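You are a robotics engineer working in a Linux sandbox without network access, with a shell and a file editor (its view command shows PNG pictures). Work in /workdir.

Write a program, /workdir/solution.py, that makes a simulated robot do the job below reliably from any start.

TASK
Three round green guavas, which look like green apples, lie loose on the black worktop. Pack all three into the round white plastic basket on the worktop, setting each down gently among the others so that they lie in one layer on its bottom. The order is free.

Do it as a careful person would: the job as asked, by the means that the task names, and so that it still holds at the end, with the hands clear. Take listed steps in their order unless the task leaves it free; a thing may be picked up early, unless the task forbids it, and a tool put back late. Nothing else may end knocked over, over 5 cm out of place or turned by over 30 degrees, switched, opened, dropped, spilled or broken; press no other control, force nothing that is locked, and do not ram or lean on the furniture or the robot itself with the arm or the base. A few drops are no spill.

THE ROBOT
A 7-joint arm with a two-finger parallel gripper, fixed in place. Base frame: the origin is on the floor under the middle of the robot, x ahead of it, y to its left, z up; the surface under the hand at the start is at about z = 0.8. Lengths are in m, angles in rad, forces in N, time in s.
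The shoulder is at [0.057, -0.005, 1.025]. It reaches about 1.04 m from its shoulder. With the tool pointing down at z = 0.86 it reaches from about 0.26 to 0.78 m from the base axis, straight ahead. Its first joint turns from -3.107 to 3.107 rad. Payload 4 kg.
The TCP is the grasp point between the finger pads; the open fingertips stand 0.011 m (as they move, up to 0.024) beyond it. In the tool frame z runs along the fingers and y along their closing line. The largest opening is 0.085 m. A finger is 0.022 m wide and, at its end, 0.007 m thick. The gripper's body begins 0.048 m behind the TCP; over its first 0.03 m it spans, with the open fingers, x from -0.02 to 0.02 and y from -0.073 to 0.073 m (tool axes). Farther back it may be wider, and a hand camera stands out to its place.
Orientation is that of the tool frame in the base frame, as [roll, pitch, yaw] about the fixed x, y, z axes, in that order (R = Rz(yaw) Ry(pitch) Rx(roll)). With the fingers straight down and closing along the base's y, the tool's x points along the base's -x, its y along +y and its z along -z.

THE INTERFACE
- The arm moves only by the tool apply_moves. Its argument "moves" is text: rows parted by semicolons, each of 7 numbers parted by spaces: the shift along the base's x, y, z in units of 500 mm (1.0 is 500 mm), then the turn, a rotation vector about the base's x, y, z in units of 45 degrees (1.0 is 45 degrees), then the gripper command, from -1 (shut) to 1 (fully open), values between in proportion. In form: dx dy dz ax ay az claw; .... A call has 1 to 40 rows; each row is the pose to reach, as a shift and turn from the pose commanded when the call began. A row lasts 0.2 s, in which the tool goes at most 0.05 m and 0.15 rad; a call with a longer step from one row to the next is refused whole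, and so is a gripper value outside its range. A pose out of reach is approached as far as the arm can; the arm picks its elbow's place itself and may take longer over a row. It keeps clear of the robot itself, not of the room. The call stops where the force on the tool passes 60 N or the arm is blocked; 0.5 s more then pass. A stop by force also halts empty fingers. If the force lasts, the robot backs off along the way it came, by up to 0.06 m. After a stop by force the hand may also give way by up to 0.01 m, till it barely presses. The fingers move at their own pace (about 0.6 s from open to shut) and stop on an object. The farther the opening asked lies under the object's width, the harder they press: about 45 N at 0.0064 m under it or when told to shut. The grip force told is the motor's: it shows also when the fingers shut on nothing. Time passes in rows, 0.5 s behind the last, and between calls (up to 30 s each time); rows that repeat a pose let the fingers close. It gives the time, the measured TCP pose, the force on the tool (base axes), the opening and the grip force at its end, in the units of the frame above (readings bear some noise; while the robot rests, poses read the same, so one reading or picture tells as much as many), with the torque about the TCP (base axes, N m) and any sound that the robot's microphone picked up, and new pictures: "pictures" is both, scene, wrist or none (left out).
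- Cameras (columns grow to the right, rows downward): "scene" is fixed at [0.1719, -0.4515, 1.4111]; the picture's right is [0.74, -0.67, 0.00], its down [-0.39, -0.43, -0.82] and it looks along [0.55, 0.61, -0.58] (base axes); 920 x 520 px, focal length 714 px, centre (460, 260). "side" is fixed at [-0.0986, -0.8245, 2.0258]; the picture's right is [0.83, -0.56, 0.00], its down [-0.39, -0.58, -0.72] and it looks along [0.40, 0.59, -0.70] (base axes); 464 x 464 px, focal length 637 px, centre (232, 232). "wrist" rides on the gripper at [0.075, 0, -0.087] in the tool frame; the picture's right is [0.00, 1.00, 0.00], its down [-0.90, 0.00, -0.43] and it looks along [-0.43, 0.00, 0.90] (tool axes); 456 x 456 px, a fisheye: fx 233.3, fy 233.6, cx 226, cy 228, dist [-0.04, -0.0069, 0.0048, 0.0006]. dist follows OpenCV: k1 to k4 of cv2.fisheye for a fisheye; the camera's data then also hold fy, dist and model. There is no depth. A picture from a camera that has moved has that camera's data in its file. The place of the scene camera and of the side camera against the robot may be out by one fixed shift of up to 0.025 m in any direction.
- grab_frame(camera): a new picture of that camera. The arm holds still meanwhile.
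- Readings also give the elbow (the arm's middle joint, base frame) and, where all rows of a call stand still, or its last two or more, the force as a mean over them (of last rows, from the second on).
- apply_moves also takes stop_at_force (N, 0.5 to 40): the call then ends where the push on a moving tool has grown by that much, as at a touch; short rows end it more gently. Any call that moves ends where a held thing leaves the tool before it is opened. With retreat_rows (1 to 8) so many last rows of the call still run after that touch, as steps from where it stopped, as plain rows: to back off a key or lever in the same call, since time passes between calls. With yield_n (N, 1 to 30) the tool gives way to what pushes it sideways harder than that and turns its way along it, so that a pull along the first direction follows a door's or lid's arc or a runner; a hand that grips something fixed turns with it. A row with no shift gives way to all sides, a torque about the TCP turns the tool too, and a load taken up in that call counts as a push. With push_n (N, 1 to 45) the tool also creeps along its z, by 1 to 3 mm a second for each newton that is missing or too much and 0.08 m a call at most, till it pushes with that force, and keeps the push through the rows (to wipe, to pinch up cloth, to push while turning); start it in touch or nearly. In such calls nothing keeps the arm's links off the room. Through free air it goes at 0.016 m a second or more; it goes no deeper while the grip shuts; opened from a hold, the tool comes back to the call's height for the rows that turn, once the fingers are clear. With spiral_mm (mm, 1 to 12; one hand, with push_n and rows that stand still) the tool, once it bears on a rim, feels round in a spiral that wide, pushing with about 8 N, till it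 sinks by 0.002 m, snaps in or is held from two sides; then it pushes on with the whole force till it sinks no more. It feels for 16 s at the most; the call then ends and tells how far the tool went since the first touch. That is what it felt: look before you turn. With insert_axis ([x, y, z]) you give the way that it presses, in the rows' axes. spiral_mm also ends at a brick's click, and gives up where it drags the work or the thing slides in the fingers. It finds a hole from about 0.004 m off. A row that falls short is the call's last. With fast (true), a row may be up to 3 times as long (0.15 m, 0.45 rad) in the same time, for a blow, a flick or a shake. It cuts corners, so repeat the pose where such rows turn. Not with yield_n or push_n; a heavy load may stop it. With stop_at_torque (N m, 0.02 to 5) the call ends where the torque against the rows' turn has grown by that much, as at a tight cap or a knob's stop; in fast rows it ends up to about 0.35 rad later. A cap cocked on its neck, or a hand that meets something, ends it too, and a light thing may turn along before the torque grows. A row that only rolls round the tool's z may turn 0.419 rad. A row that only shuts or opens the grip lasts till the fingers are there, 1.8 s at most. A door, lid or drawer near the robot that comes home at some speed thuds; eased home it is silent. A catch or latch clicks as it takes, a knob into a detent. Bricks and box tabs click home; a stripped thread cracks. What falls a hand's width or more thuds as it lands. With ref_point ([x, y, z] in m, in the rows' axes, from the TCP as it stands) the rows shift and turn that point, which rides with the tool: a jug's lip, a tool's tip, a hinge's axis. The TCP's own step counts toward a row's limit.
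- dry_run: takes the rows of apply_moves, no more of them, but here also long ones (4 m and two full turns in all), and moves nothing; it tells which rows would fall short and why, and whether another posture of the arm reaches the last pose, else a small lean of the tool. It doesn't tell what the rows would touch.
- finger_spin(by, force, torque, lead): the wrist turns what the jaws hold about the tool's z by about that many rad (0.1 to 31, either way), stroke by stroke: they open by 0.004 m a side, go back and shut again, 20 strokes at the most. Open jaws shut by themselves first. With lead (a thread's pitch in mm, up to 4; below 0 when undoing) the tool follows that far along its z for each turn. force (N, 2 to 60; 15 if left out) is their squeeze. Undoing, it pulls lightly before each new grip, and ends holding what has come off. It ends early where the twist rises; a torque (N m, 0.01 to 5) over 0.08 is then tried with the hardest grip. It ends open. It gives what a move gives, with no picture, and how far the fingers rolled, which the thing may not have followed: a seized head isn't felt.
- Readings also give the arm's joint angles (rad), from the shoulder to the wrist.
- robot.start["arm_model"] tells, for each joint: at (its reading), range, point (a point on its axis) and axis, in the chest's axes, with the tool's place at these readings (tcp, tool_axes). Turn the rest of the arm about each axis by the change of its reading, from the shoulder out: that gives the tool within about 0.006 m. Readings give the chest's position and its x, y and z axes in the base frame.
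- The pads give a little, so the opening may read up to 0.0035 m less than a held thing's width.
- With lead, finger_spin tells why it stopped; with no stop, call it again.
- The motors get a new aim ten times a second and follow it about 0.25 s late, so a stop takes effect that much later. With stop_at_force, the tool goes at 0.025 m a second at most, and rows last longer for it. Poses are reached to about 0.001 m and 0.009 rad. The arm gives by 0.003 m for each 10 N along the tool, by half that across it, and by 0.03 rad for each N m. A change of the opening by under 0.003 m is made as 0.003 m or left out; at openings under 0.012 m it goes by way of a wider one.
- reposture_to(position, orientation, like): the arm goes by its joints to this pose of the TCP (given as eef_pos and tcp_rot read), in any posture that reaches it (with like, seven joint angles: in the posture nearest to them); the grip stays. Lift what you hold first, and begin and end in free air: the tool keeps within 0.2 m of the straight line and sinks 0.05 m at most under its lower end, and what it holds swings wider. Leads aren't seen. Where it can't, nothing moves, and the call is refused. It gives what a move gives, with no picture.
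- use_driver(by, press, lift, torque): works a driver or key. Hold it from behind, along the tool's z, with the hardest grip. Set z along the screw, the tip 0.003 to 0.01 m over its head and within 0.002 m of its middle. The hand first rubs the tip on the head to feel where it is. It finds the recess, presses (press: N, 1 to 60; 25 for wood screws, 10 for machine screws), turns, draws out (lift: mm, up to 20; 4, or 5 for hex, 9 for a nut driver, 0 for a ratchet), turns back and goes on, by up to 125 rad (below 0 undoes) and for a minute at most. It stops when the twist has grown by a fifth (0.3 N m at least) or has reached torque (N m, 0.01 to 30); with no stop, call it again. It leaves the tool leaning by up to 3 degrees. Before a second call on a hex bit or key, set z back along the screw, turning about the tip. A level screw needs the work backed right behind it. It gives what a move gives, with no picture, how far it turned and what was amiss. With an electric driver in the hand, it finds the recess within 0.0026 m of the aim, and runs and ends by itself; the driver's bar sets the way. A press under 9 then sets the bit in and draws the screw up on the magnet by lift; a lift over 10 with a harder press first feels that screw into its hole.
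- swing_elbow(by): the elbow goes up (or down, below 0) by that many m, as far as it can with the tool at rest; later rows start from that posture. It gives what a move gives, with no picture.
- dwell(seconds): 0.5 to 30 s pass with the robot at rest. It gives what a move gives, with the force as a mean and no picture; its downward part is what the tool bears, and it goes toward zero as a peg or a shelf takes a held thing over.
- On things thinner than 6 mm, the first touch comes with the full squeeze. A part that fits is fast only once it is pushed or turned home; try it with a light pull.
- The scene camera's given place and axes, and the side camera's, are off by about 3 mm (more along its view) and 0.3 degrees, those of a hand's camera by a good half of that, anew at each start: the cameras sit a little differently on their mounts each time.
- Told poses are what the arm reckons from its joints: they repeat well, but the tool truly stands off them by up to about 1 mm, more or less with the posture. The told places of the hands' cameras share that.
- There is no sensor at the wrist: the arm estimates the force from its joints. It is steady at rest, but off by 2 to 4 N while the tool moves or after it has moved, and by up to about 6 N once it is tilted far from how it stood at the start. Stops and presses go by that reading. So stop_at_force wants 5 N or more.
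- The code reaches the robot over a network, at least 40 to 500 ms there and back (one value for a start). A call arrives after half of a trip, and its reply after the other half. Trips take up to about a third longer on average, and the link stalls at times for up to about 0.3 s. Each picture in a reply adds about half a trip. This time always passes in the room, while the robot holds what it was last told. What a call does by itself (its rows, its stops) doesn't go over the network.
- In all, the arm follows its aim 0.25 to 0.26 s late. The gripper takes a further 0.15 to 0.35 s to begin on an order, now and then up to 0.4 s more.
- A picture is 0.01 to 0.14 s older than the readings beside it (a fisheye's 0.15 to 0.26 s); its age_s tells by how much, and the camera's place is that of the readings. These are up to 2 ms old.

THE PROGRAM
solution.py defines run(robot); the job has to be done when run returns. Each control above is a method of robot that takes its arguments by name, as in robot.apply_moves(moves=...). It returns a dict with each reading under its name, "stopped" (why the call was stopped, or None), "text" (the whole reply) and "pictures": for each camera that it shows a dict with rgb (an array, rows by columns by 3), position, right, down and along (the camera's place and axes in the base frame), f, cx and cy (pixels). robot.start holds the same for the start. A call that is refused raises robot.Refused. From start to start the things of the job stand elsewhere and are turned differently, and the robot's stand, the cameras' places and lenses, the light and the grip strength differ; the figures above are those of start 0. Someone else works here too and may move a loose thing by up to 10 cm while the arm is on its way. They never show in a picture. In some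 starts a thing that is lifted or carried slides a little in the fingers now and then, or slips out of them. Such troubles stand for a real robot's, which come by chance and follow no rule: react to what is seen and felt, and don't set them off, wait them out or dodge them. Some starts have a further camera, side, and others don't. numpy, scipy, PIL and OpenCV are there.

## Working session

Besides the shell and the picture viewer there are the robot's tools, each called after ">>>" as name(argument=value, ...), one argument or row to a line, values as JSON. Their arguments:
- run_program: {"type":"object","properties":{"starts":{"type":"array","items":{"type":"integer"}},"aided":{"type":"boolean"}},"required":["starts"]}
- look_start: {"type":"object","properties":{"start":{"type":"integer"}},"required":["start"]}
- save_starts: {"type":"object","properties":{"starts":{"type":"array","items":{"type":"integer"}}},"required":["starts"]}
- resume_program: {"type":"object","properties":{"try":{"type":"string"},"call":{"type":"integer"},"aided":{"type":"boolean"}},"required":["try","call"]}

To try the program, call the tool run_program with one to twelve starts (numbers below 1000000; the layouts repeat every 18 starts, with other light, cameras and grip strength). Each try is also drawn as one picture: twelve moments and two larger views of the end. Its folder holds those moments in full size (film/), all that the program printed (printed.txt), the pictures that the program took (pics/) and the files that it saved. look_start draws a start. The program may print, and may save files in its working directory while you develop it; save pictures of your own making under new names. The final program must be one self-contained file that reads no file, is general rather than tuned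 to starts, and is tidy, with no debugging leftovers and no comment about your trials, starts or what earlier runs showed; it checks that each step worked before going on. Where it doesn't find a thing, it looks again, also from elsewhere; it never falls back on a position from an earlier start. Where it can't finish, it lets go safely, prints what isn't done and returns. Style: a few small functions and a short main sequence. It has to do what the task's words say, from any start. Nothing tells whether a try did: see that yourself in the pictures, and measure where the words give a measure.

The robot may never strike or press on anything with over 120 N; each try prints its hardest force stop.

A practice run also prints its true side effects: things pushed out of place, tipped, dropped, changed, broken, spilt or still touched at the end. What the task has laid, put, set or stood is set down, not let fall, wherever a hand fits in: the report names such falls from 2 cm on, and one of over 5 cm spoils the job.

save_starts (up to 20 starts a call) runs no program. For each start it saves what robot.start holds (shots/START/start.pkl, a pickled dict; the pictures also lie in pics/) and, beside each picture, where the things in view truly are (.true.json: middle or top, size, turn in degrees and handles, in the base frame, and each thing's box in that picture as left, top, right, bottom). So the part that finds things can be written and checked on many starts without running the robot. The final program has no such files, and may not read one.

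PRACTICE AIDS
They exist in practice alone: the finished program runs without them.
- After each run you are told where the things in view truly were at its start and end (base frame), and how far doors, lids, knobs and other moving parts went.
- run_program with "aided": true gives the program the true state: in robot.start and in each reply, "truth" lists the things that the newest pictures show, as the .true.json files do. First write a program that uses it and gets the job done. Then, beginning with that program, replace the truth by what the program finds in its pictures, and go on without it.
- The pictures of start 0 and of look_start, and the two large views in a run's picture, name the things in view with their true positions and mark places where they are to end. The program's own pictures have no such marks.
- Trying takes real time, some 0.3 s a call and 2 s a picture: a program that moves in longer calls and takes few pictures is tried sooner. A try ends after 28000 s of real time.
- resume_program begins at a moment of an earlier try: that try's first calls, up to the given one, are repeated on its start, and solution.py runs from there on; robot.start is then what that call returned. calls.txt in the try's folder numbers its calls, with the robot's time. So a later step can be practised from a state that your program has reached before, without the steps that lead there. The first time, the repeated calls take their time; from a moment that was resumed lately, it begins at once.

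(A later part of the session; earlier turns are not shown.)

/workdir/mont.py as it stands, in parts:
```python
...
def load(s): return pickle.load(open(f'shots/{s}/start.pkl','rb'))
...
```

View /workdir/m_scene_a.png

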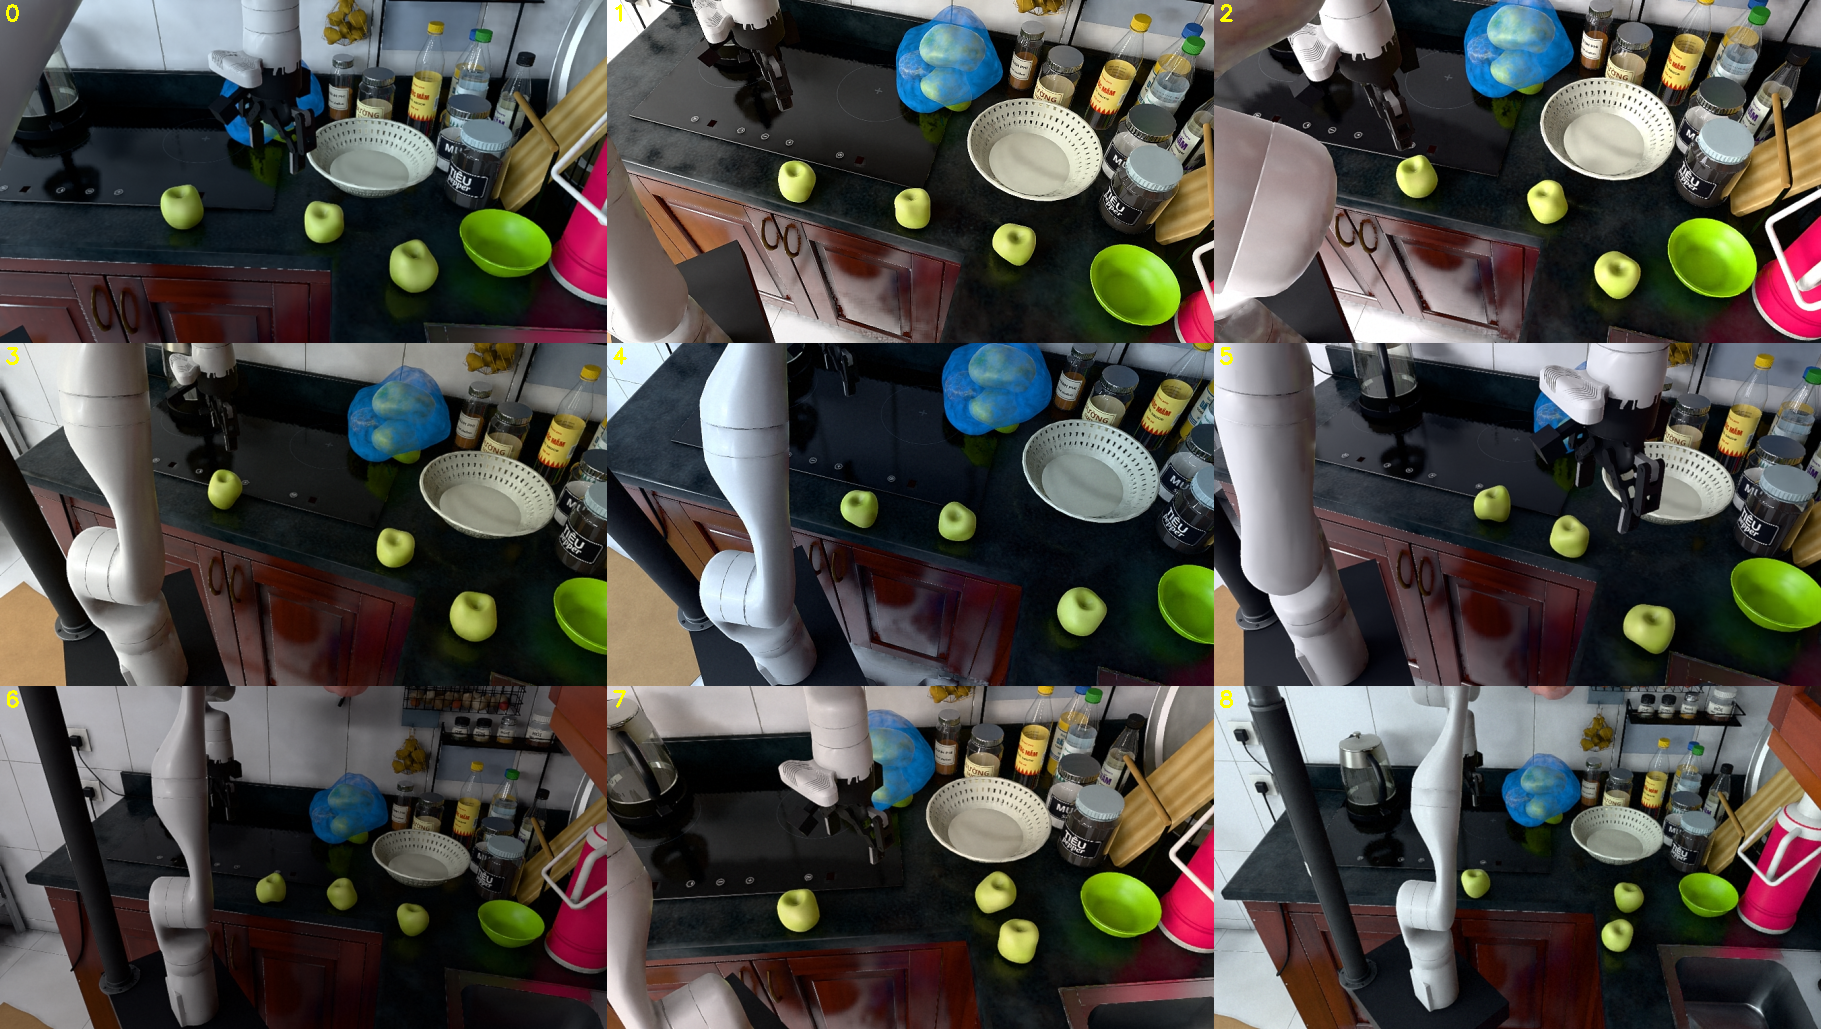

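View /workdir/m_scene_b.png

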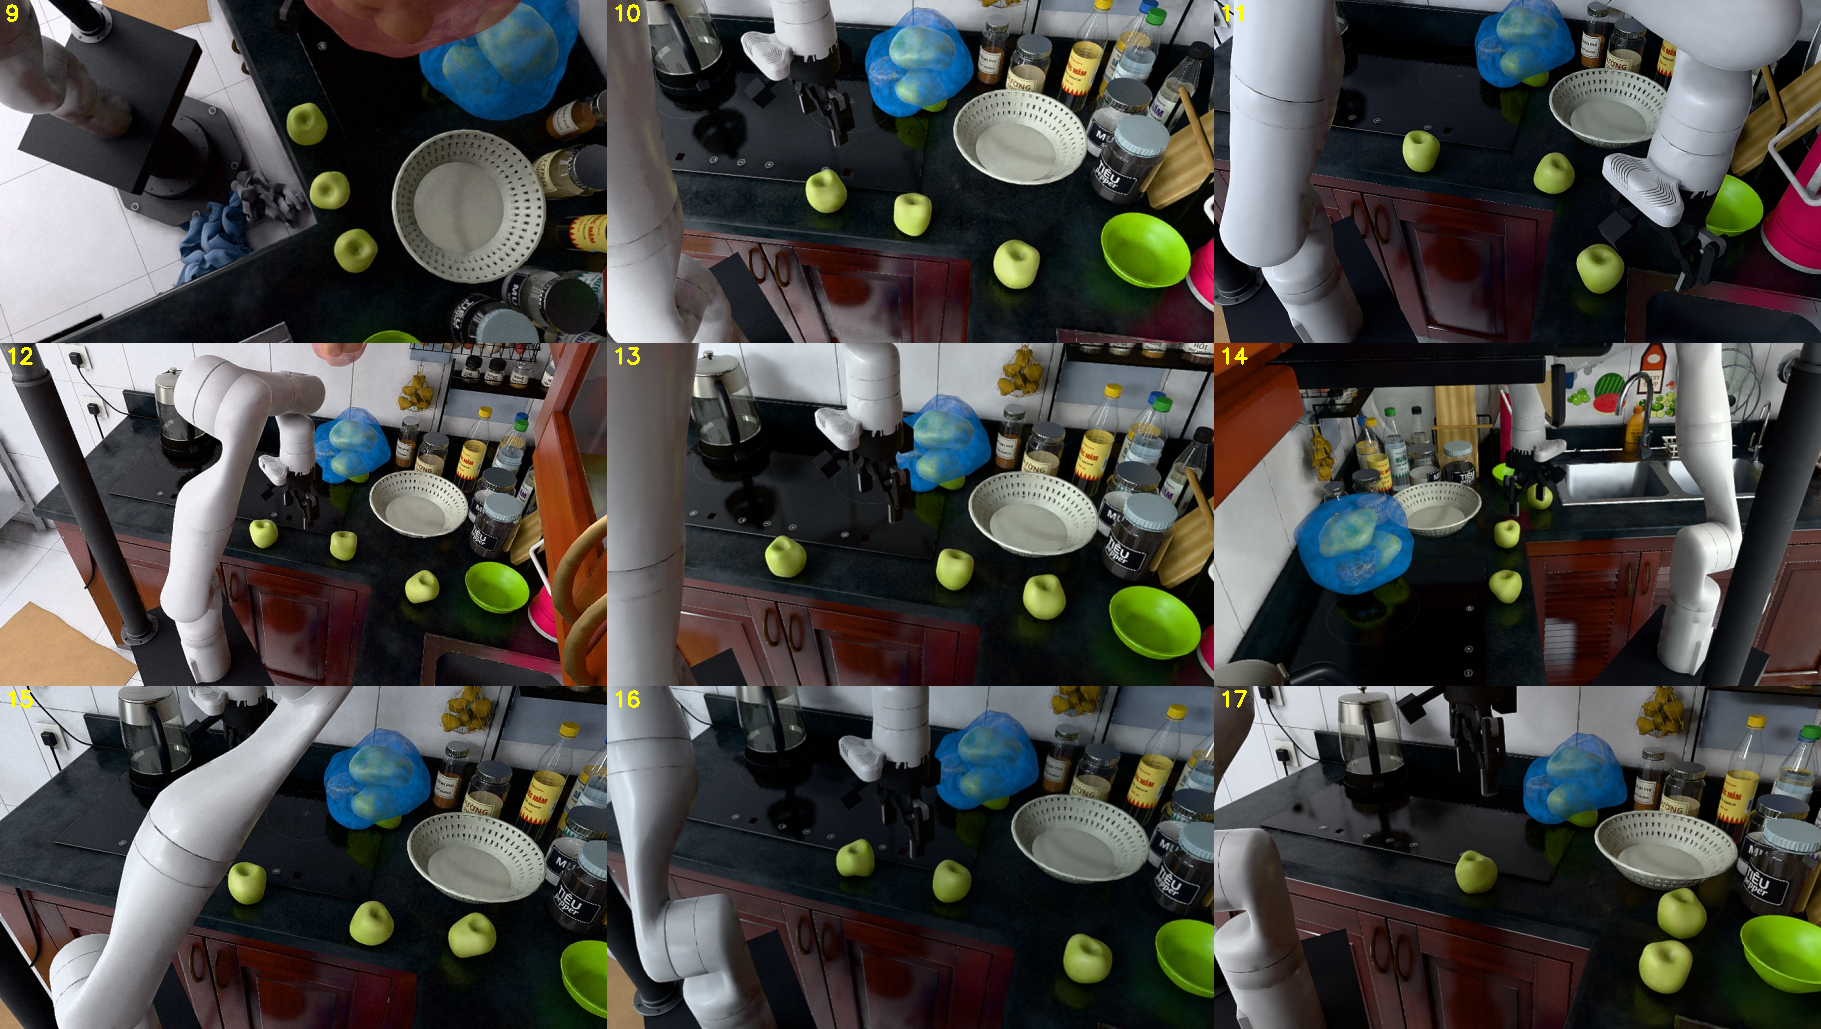

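View /workdir/m_wrist.png

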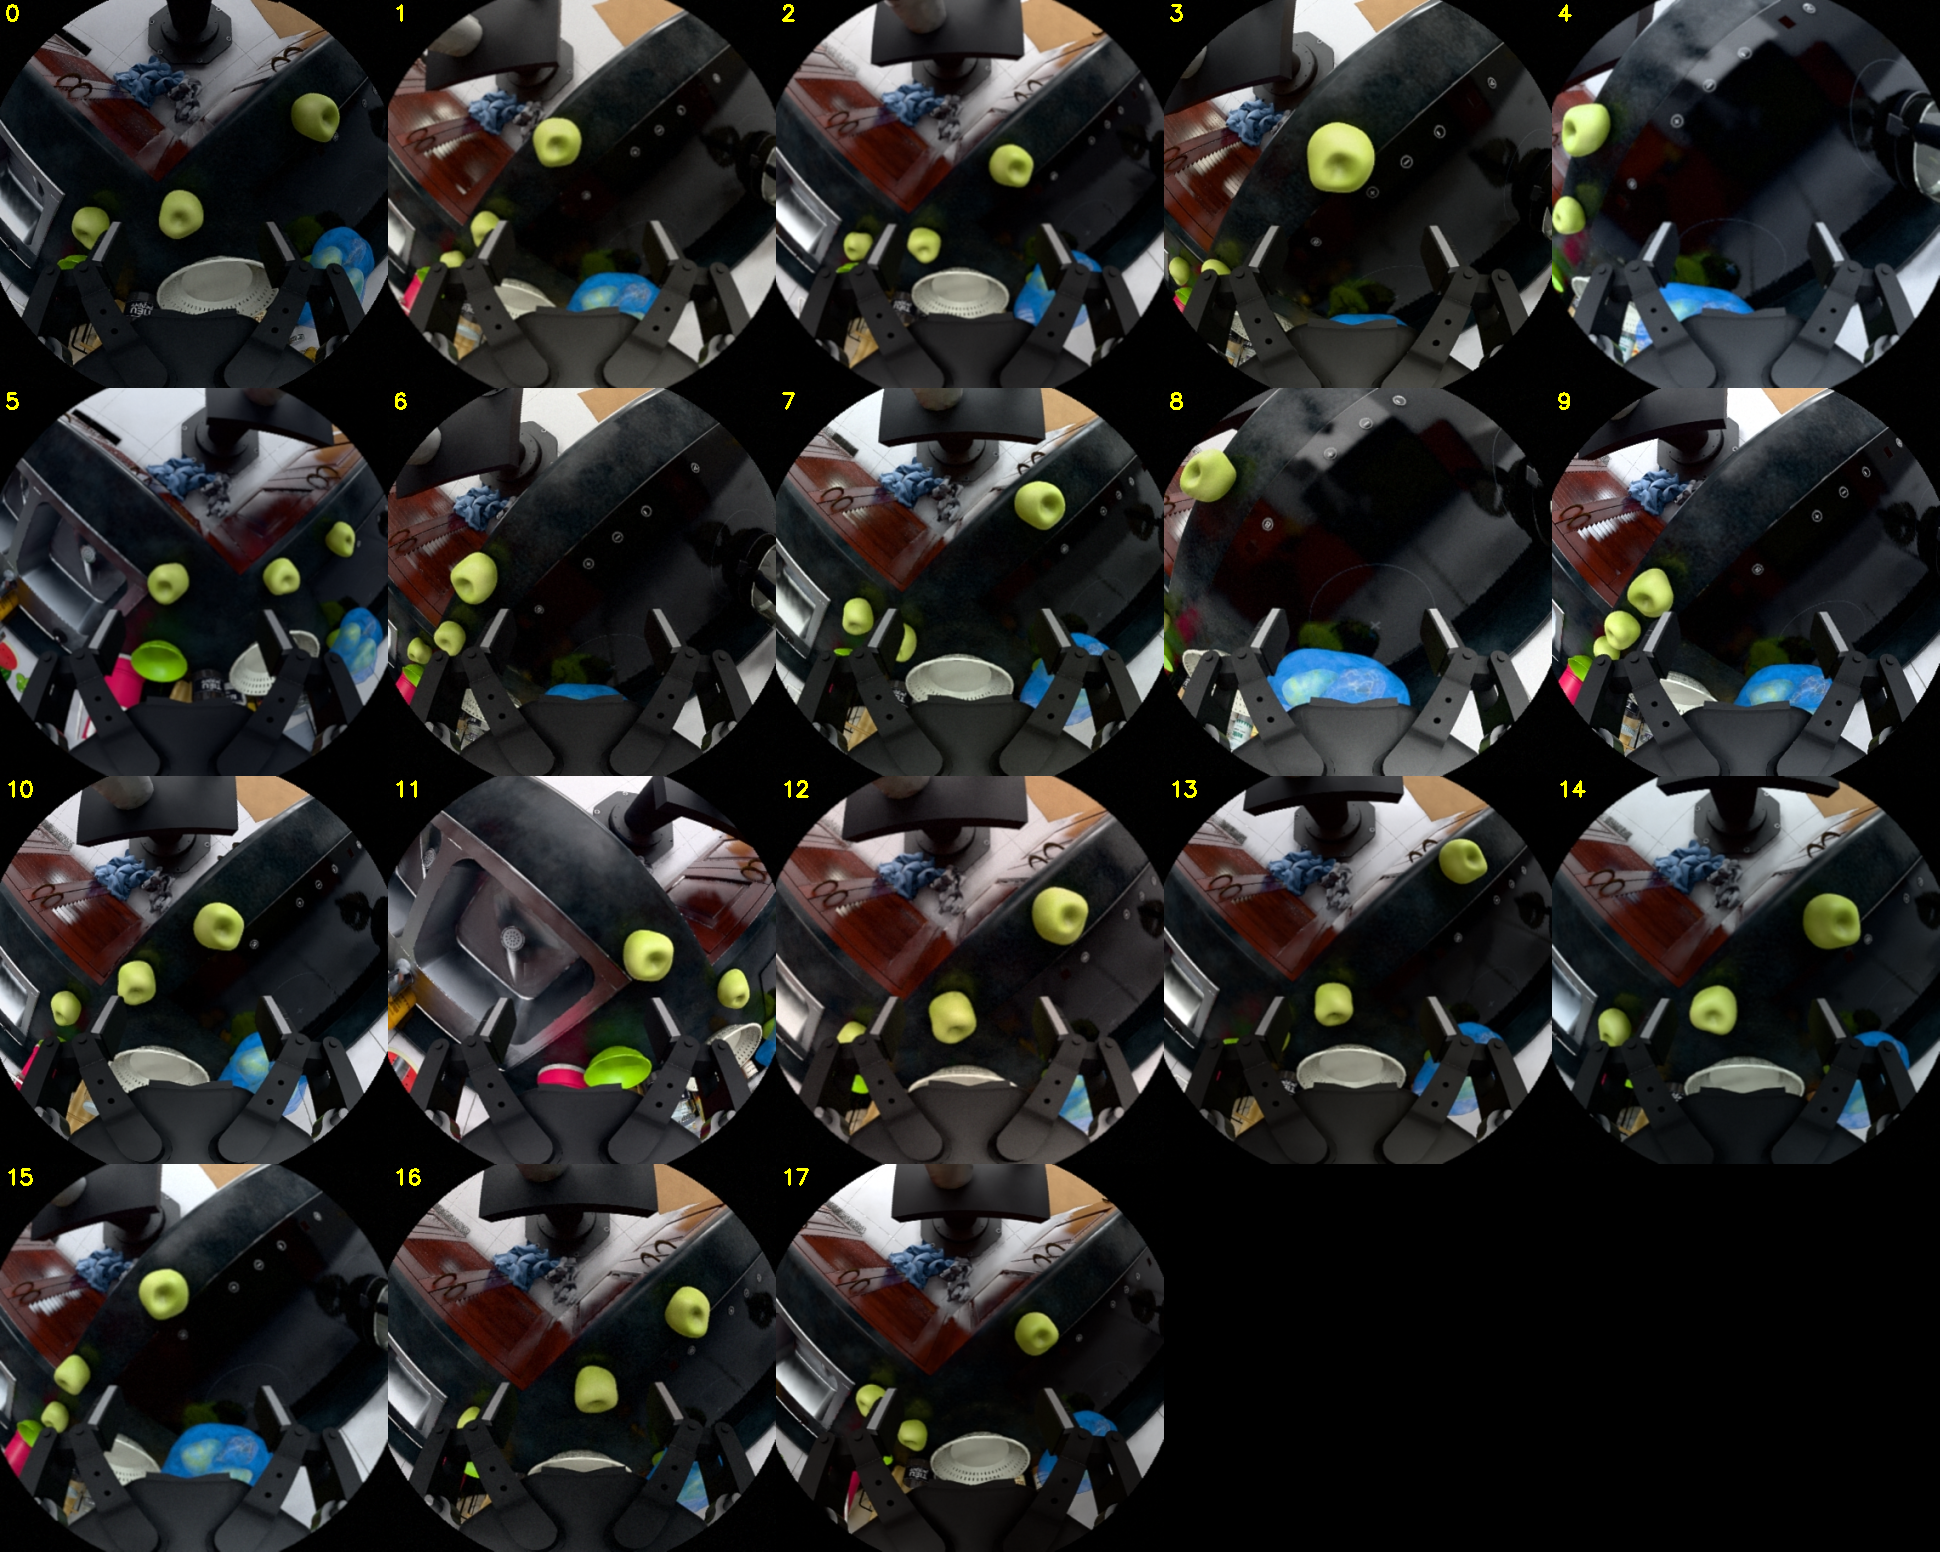

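```bash
cd /workdir; python3 -c "
import json,pickle,numpy as np
for s in range(18):
    d=pickle.load(open(f'shots/{s}/start.pkl','rb'))
    T={}
    for c in ('scene','wrist','side'):
        for t in json.load(open(f'shots/{s}/pics/000_{c}.true.json'))['things']:
            T[(t['name'],tuple(t.get('centre',t.get('top'))))]=t
    print('==',s,d['eef_pos'],d['tcp_rot'],d['joint angles'],d['chest position'],d['chest axes'][0],d['pictures']['scene']['position'],d['pictures']['scene']['f'],d['pictures']['wrist']['f'])
    for k in sorted(T):
        t=T[k]
        if 'key' in k[0] or 'lid' in k[0]: continue
        print('   ',k[0],k[1],t.get('size'),t.get('yaw'),t.get('tilt'),t.get('foot_top_z'))
"
```

```text
== 0 [0.5432, 0.0121, 1.0133] [3.141, 0.0, -3.141] [-0.492, 0.597, -0.906, 1.372, 0.466, 1.393, 2.733] [0.0, -0.0001, 1.0248] [1.0, 0.0002, 0.0] [ 0.1719 -0.4515  1.4111] 714.3 233.3
    bag of dried onions (0.587, 0.124, 1.46) [0.156, 0.136, 0.291] -135.0 2 [1.313, 1.608]
    bag of greens (0.795, 0.345, 0.893) None None None None
    guava (0.464, 0.199, 0.835) [0.078, 0.076, 0.074] -84.0 5 [0.794, 0.877]
    guava (0.632, -0.006, 0.833) [0.074, 0.072, 0.07] -124.0 19 [0.782, 0.883]
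    guava (0.663, -0.178, 0.835) [0.078, 0.076, 0.074] -71.0 5 [0.794, 0.877]
    guava basket (0.841, 0.071, 0.804) [0.133, 0.133] -135.0 None None
    pepper jar (0.936, -0.118, 0.874) [0.104, 0.104, 0.148] -100.0 0 [0.8, 0.948]
    plastic basket (0.841, 0.071, 0.83) [0.264, 0.251, 0.06] -135.0 0 [0.8, 0.86]
    plastic bowl (0.813, -0.247, 0.827) [0.144, 0.137, 0.054] -135.0 0 [0.8, 0.854]
== 1 [0.3336, 0.2591, 1.049] [-3.14, -0.002, -3.141] [0.667, 0.18, -0.106, 1.651, 0.019, 1.312, 2.365] [0.0, 0.0001, 1.0247] [1.0, 0.0002, 0.0] [ 0.2651 -0.3634  1.604 ] 714.3 233.3
    bag of dried onions (0.516, 0.124, 1.46) [0.156, 0.136, 0.291] -135.0 2 [1.313, 1.608]
    bag of greens (0.724, 0.345, 0.893) None None None None
    guava (0.314, 0.225, 0.835) [0.078, 0.076, 0.074] -131.0 5 [0.794, 0.877]
    guava (0.489, 0.066, 0.833) [0.074, 0.072, 0.07] 108.0 19 [0.782, 0.883]
    guava (0.615, -0.087, 0.835) [0.078, 0.076, 0.074] 95.0 5 [0.794, 0.877]
    guava basket (0.771, 0.071, 0.804) [0.133, 0.133] -135.0 None None
    hood visor (0.198, 0.353, 1.437) None None None None
    kettle switch (0.32, 0.638, 0.844) None None None None
== 2 [0.3645, 0.0941, 1.0825] [3.142, 0.0, 3.142] [2.248, -0.634, 1.204, 1.747, 0.588, 1.637, 2.065] [-0.0, -0.0, 1.0247] [1.0, 0.0002, 0.0] [ 0.2831 -0.3722  1.5824] 714.3 233.3
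    bag of dried onions (0.516, 0.124, 1.46) [0.156, 0.136, 0.291] -135.0 2 [1.313, 1.608]
    guava (0.393, 0.17, 0.835) [0.078, 0.076, 0.074] -63.0 5 [0.794, 0.877]
    guava (0.574, -0.006, 0.833) [0.074, 0.072, 0.07] 145.0 19 [0.782, 0.883]
    guava (0.594, -0.185, 0.835) [0.078, 0.076, 0.074] 73.0 5 [0.794, 0.877]
    guava basket (0.771, 0.071, 0.804) [0.133, 0.133] -135.0 None None
== 3 [0.2996, 0.3338, 0.9629] [3.142, 0.0, 3.141] [0.927, 0.326, -0.024, 1.744, 0.009, 1.07, 2.189] [0.0001, -0.0, 1.0246] [1.0, 0.0002, 0.0] [ 0.1149 -0.4609  1.5024] 714.3 233.3
    bag of greens (0.724, 0.345, 0.893) None None None None
    glass kettle (0.329, 0.715, 0.929) [0.232, 0.164, 0.215] -97.0 0 [0.822, 1.037]
    guava (0.28, 0.318, 0.835) [0.078, 0.076, 0.074] -148.0 5 [0.794, 0.877]
    guava (0.526, 0.023, 0.833) [0.074, 0.072, 0.07] -110.0 19 [0.782, 0.883]
    guava (0.561, -0.162, 0.835) [0.078, 0.076, 0.074] -93.0 5 [0.794, 0.877]
    guava basket (0.771, 0.071, 0.804) [0.133, 0.133] -135.0 None None
    kettle base (0.334, 0.748, 0.817) [0.179, 0.179, 0.023] -97.0 0 [0.806, 0.829]
    kettle switch (0.32, 0.638, 0.844) None None None None
== 4 [0.3618, 0.4057, 0.9626] [3.142, 0.0, -3.142] [0.892, 0.534, -0.061, 1.414, 0.033, 1.196, 2.187] [-0.0001, -0.0003, 1.0247] [1.0, 0.0, 0.0] [ 0.1237 -0.3396  1.6038] 714.3 233.3
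    bag of greens (0.689, 0.31, 0.893) None None None None
    glass kettle (0.294, 0.679, 0.929) [0.232, 0.164, 0.215] -97.0 0 [0.822, 1.037]
    guava (0.287, 0.181, 0.835) [0.078, 0.076, 0.074] 100.0 5 [0.794, 0.877]
    guava (0.439, 0.06, 0.833) [0.074, 0.072, 0.07] -141.0 19 [0.782, 0.883]
    guava (0.526, -0.195, 0.835) [0.078, 0.076, 0.074] -139.0 5 [0.794, 0.877]
    guava basket (0.735, 0.035, 0.804) [0.133, 0.133] -135.0 None None
    kettle base (0.298, 0.713, 0.817) [0.179, 0.179, 0.023] -97.0 0 [0.806, 0.829]
    kettle switch (0.285, 0.603, 0.844) None None None None
== 5 [0.4296, -0.1638, 1.091] [3.14, 0.005, 3.137] [-0.021, 0.225, 0.524, 1.482, -0.117, 1.461, -2.601] [0.0001, 0.0002, 1.0249] [1.0, 0.0002, 0.0] [ 0.1561 -0.5065  1.4503] 688.0 233.3
    flask carrying handle (0.756, -0.346, 1.027) None None None None
    guava (0.411, 0.169, 0.835) [0.078, 0.076, 0.074] 126.0 5 [0.794, 0.877]
    guava (0.508, 0.019, 0.833) [0.074, 0.072, 0.07] -147.0 10 [0.789, 0.877]
    guava (0.519, -0.208, 0.835) [0.078, 0.076, 0.074] 100.0 5 [0.794, 0.877]
    guava basket (0.771, 0.071, 0.804) [0.133, 0.133] -135.0 None None
    plastic bowl (0.743, -0.247, 0.827) [0.144, 0.137, 0.054] -135.0 0 [0.8, 0.854]
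== 6 [0.3054, 0.3436, 1.0044] [-3.142, 0.0, -3.141] [0.946, 0.311, -0.002, 1.623, 0.0, 1.21, 2.194] [-0.0001, -0.0, 1.0249] [1.0, 0.0, 0.0] [-0.1198 -0.6942  1.5668] 714.3 233.3
    bag of greens (0.724, 0.345, 0.893) None None None None
    glass kettle (0.33, 0.714, 0.929) [0.232, 0.164, 0.215] -97.0 0 [0.822, 1.037]
    guava (0.346, 0.176, 0.835) [0.078, 0.076, 0.074] 139.0 5 [0.794, 0.877]
    guava (0.488, 0.061, 0.833) [0.074, 0.072, 0.07] 157.0 19 [0.782, 0.883]
    guava (0.572, -0.107, 0.835) [0.078, 0.076, 0.074] 29.0 5 [0.794, 0.877]
    guava basket (0.771, 0.071, 0.804) [0.133, 0.133] -135.0 None None
    hood visor (0.198, 0.353, 1.437) None None None None
    kettle base (0.334, 0.748, 0.817) [0.179, 0.179, 0.023] -97.0 0 [0.806, 0.829]
    kettle switch (0.32, 0.638, 0.844) None None None None
== 7 [0.3718, 0.0581, 1.0457] [3.141, 0.002, -3.14] [-1.777, -0.447, -1.419, 1.798, -0.445, 1.429, -2.698] [0.0, 0.0001, 1.0249] [1.0, 0.0002, 0.0] [ 0.0567 -0.3258  1.5656] 714.3 233.3
    bag of dried onions (0.481, 0.088, 1.46) [0.156, 0.136, 0.291] -135.0 2 [1.313, 1.608]
    bag of greens (0.689, 0.31, 0.893) None None None None
    guava (0.308, 0.168, 0.835) [0.078, 0.076, 0.074] -98.0 5 [0.794, 0.877]
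    guava (0.523, -0.178, 0.833) [0.074, 0.072, 0.07] 70.0 19 [0.782, 0.883]
    guava (0.582, -0.09, 0.835) [0.078, 0.076, 0.074] 142.0 5 [0.794, 0.877]
    guava basket (0.735, 0.035, 0.804) [0.133, 0.133] -135.0 None None
    plastic basket (0.735, 0.035, 0.83) [0.264, 0.251, 0.06] -135.0 0 [0.8, 0.86]
== 8 [0.426, 0.3509, 0.9628] [3.142, 0.0, 3.142] [0.675, 0.543, -0.141, 1.405, 0.079, 1.201, 2.316] [-0.0001, 0.0002, 1.0249] [1.0, 0.0002, 0.0] [-0.2507 -0.6035  1.6878] 714.3 233.3
    bag of greens (0.689, 0.31, 0.893) None None None None
    glass kettle (0.294, 0.679, 0.929) [0.232, 0.164, 0.215] -97.0 0 [0.822, 1.037]
    guava (0.301, 0.159, 0.835) [0.078, 0.076, 0.074] 32.0 5 [0.794, 0.877]
    guava (0.433, -0.211, 0.833) [0.074, 0.072, 0.07] -84.0 19 [0.782, 0.883]
    guava (0.559, -0.148, 0.835) [0.078, 0.076, 0.074] 16.0 5 [0.794, 0.877]
    guava basket (0.735, 0.035, 0.804) [0.133, 0.133] -135.0 None None
    kettle base (0.298, 0.713, 0.817) [0.179, 0.179, 0.023] -97.0 0 [0.806, 0.829]
    kettle switch (0.285, 0.603, 0.844) None None None None
== 9 [0.3846, 0.2523, 0.9978] [3.142, 0.0, 3.142] [0.424, 0.311, -0.311, 1.665, 0.101, 1.182, 2.382] [-0.0001, -0.0001, 1.0248] [1.0, 0.0, 0.0] [ 0.5213 -0.0793  1.7023] 714.3 233.3
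    bag of dried onions (0.516, 0.124, 1.46) [0.156, 0.136, 0.291] -135.0 2 [1.313, 1.608]
    bag of greens (0.724, 0.345, 0.893) None None None None
    guava (0.45, 0.108, 0.835) [0.078, 0.076, 0.074] -8.0 5 [0.794, 0.877]
    guava (0.535, 0.009, 0.833) [0.074, 0.072, 0.07] -96.0 19 [0.782, 0.883]
    guava (0.613, -0.075, 0.835) [0.078, 0.076, 0.074] -73.0 5 [0.794, 0.877]
    guava basket (0.771, 0.071, 0.804) [0.133, 0.133] -135.0 None None
    kettle switch (0.32, 0.638, 0.844) None None None None
== 10 [0.3556, 0.1246, 1.0456] [3.142, 0.002, 3.141] [-0.735, 0.232, -1.346, 1.789, 0.236, 1.306, 2.473] [0.0, 0.0001, 1.0248] [1.0, 0.0, 0.0] [ 0.1351 -0.3598  1.5585] 714.3 233.3
    bag of dried onions (0.481, 0.088, 1.46) [0.156, 0.136, 0.291] -135.0 2 [1.313, 1.608]
    bag of greens (0.689, 0.31, 0.893) None None None None
    guava (0.349, 0.166, 0.835) [0.078, 0.076, 0.074] -64.0 5 [0.794, 0.877]
    guava (0.45, 0.027, 0.833) [0.074, 0.072, 0.07] 69.0 19 [0.782, 0.883]
    guava (0.521, -0.166, 0.835) [0.078, 0.076, 0.074] -129.0 5 [0.794, 0.877]
    guava basket (0.735, 0.035, 0.804) [0.133, 0.133] -135.0 None None
== 11 [0.4251, -0.2925, 0.9984] [-3.141, 0.0, -3.141] [-0.531, 0.417, 0.22, 1.489, -0.094, 1.244, -2.379] [0.0, 0.0002, 1.0248] [1.0, 0.0002, 0.0] [ 0.1056 -0.4877  1.4878] 714.3 233.3
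    flask carrying handle (0.721, -0.311, 1.027) None None None None
    guava (0.33, 0.212, 0.835) [0.078, 0.076, 0.074] -133.0 5 [0.794, 0.877]
    guava (0.449, -0.195, 0.835) [0.078, 0.076, 0.074] 45.0 5 [0.794, 0.877]
    guava (0.515, 0.015, 0.833) [0.074, 0.072, 0.07] -14.0 19 [0.782, 0.883]
    guava basket (0.735, 0.106, 0.804) [0.133, 0.133] -135.0 None None
    plastic bowl (0.707, -0.212, 0.827) [0.144, 0.137, 0.054] -135.0 0 [0.8, 0.854]
    sink plug (0.682, -0.541, 0.817) [0.06, 0.06, 0.028] -135.0 0 [0.803, 0.831]
    tap lever (0.464, -0.656, 0.849) None None None None
    tap spout (0.505, -0.624, 1.049) None None None None
    vacuum flask (0.782, -0.325, 0.972) [0.132, 0.168, 0.345] -120.0 0 [0.8, 1.145]
== 12 [0.3584, 0.1152, 0.9837] [-3.141, 0.0, 3.141] [-0.628, 0.297, -1.223, 1.939, 0.311, 1.117, 2.423] [-0.0, 0.0, 1.0248] [1.0, 0.0002, 0.0] [-0.0303 -0.5926  1.7393] 714.3 233.3
    bag of dried onions (0.481, 0.159, 1.46) [0.156, 0.136, 0.291] -135.0 2 [1.313, 1.608]
    bag of greens (0.689, 0.38, 0.893) None None None None
    guava (0.319, 0.234, 0.835) [0.078, 0.076, 0.074] 39.0 5 [0.794, 0.877]
    guava (0.478, 0.091, 0.833) [0.074, 0.072, 0.07] 81.0 19 [0.782, 0.883]
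    guava (0.56, -0.122, 0.835) [0.078, 0.076, 0.074] 152.0 5 [0.794, 0.877]
    guava basket (0.735, 0.106, 0.804) [0.133, 0.133] -135.0 None None
    plastic basket (0.735, 0.106, 0.83) [0.264, 0.251, 0.06] -135.0 0 [0.8, 0.86]
== 13 [0.4441, 0.1192, 1.0372] [3.142, 0.001, -3.142] [-0.154, 0.295, -0.6, 1.595, 0.171, 1.306, 2.67] [0.0001, 0.0001, 1.0249] [1.0, 0.0002, 0.0] [ 0.171  -0.397   1.5181] 714.3 233.3
    bag of greens (0.759, 0.38, 0.893) None None None None
    guava (0.318, 0.287, 0.835) [0.078, 0.076, 0.074] -23.0 5 [0.794, 0.877]
    guava (0.579, 0.081, 0.833) [0.074, 0.072, 0.07] 55.0 19 [0.782, 0.883]
    guava (0.67, -0.067, 0.835) [0.078, 0.076, 0.074] -80.0 5 [0.794, 0.877]
    guava basket (0.806, 0.106, 0.804) [0.133, 0.133] -135.0 None None
    plastic basket (0.806, 0.106, 0.83) [0.264, 0.251, 0.06] -135.0 0 [0.8, 0.86]
== 14 [0.4583, 0.0334, 0.9877] [3.141, 0.0, -3.14] [-0.548, 0.405, -0.876, 1.709, 0.333, 1.185, 2.726] [-0.0, 0.0001, 1.0248] [1.0, 0.0002, 0.0] [-0.1394  0.7623  1.5402] 714.3 233.3
    bag of dried onions (0.551, 0.088, 1.46) [0.156, 0.136, 0.291] -135.0 2 [1.313, 1.608]
    bag of greens (0.759, 0.31, 0.893) None None None None
    guava (0.428, 0.148, 0.835) [0.078, 0.076, 0.074] -37.0 5 [0.794, 0.877]
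    guava (0.566, -0.012, 0.833) [0.074, 0.072, 0.07] -176.0 19 [0.782, 0.883]
    guava (0.629, -0.23, 0.835) [0.078, 0.076, 0.074] -151.0 5 [0.794, 0.877]
    guava basket (0.806, 0.036, 0.804) [0.133, 0.133] -135.0 None None
    plastic basket (0.806, 0.036, 0.83) [0.264, 0.251, 0.06] -135.0 0 [0.8, 0.86]
== 15 [0.3854, 0.2854, 1.0477] [3.14, 0.0, 3.14] [-0.04, 0.656, -1.382, 1.463, 0.644, 1.541, 1.824] [0.0001, 0.0002, 1.0247] [1.0, 0.0002, 0.0] [ 0.1078 -0.3681  1.4973] 714.3 233.3
    bag of dried onions (0.516, 0.124, 1.46) [0.156, 0.136, 0.291] -135.0 2 [1.313, 1.608]
    bag of greens (0.724, 0.345, 0.893) None None None None
    guava (0.344, 0.245, 0.835) [0.078, 0.076, 0.074] -113.0 5 [0.794, 0.877]
    guava (0.493, 0.04, 0.833) [0.074, 0.072, 0.07] -11.0 19 [0.782, 0.883]
    guava (0.625, -0.072, 0.835) [0.078, 0.076, 0.074] 151.0 5 [0.794, 0.877]
    guava basket (0.771, 0.071, 0.804) [0.133, 0.133] -135.0 None None
    hood visor (0.198, 0.353, 1.437) None None None None
    kettle switch (0.32, 0.638, 0.844) None None None None
== 16 [0.369, 0.0713, 1.0109] [3.138, -0.002, -3.137] [-1.819, -0.616, -1.347, 1.883, -0.607, 1.445, -2.529] [-0.0002, 0.0, 1.0247] [1.0, 0.0002, 0.0] [ 0.1295 -0.4312  1.4816] 714.3 233.3
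    bag of dried onions (0.516, 0.124, 1.46) [0.156, 0.136, 0.291] -135.0 2 [1.313, 1.608]
    guava (0.345, 0.234, 0.835) [0.078, 0.076, 0.074] 136.0 5 [0.794, 0.877]
    guava (0.484, 0.095, 0.833) [0.074, 0.072, 0.07] 33.0 19 [0.782, 0.883]
    guava (0.587, -0.16, 0.835) [0.078, 0.076, 0.074] -1.0 5 [0.794, 0.877]
    guava basket (0.771, 0.071, 0.804) [0.133, 0.133] -135.0 None None
    plastic basket (0.771, 0.071, 0.83) [0.264, 0.251, 0.06] -135.0 0 [0.8, 0.86]
== 17 [0.3743, 0.0362, 1.0733] [-3.142, 0.0, -3.14] [-1.876, -0.555, -1.272, 1.726, -0.529, 1.592, -2.499] [-0.0, 0.0, 1.0248] [1.0, 0.0002, 0.0] [ 0.1618 -0.5415  1.3211] 714.3 233.3
    bag of dried onions (0.516, 0.124, 1.46) [0.156, 0.136, 0.291] -135.0 2 [1.313, 1.608]
    guava (0.408, 0.157, 0.835) [0.078, 0.076, 0.074] 1.0 5 [0.794, 0.877]
    guava (0.564, -0.186, 0.833) [0.074, 0.072, 0.07] -78.0 19 [0.782, 0.883]
    guava (0.667, -0.103, 0.835) [0.078, 0.076, 0.074] -57.0 5 [0.794, 0.877]
    guava basket (0.771, 0.071, 0.804) [0.133, 0.133] -135.0 None None
```

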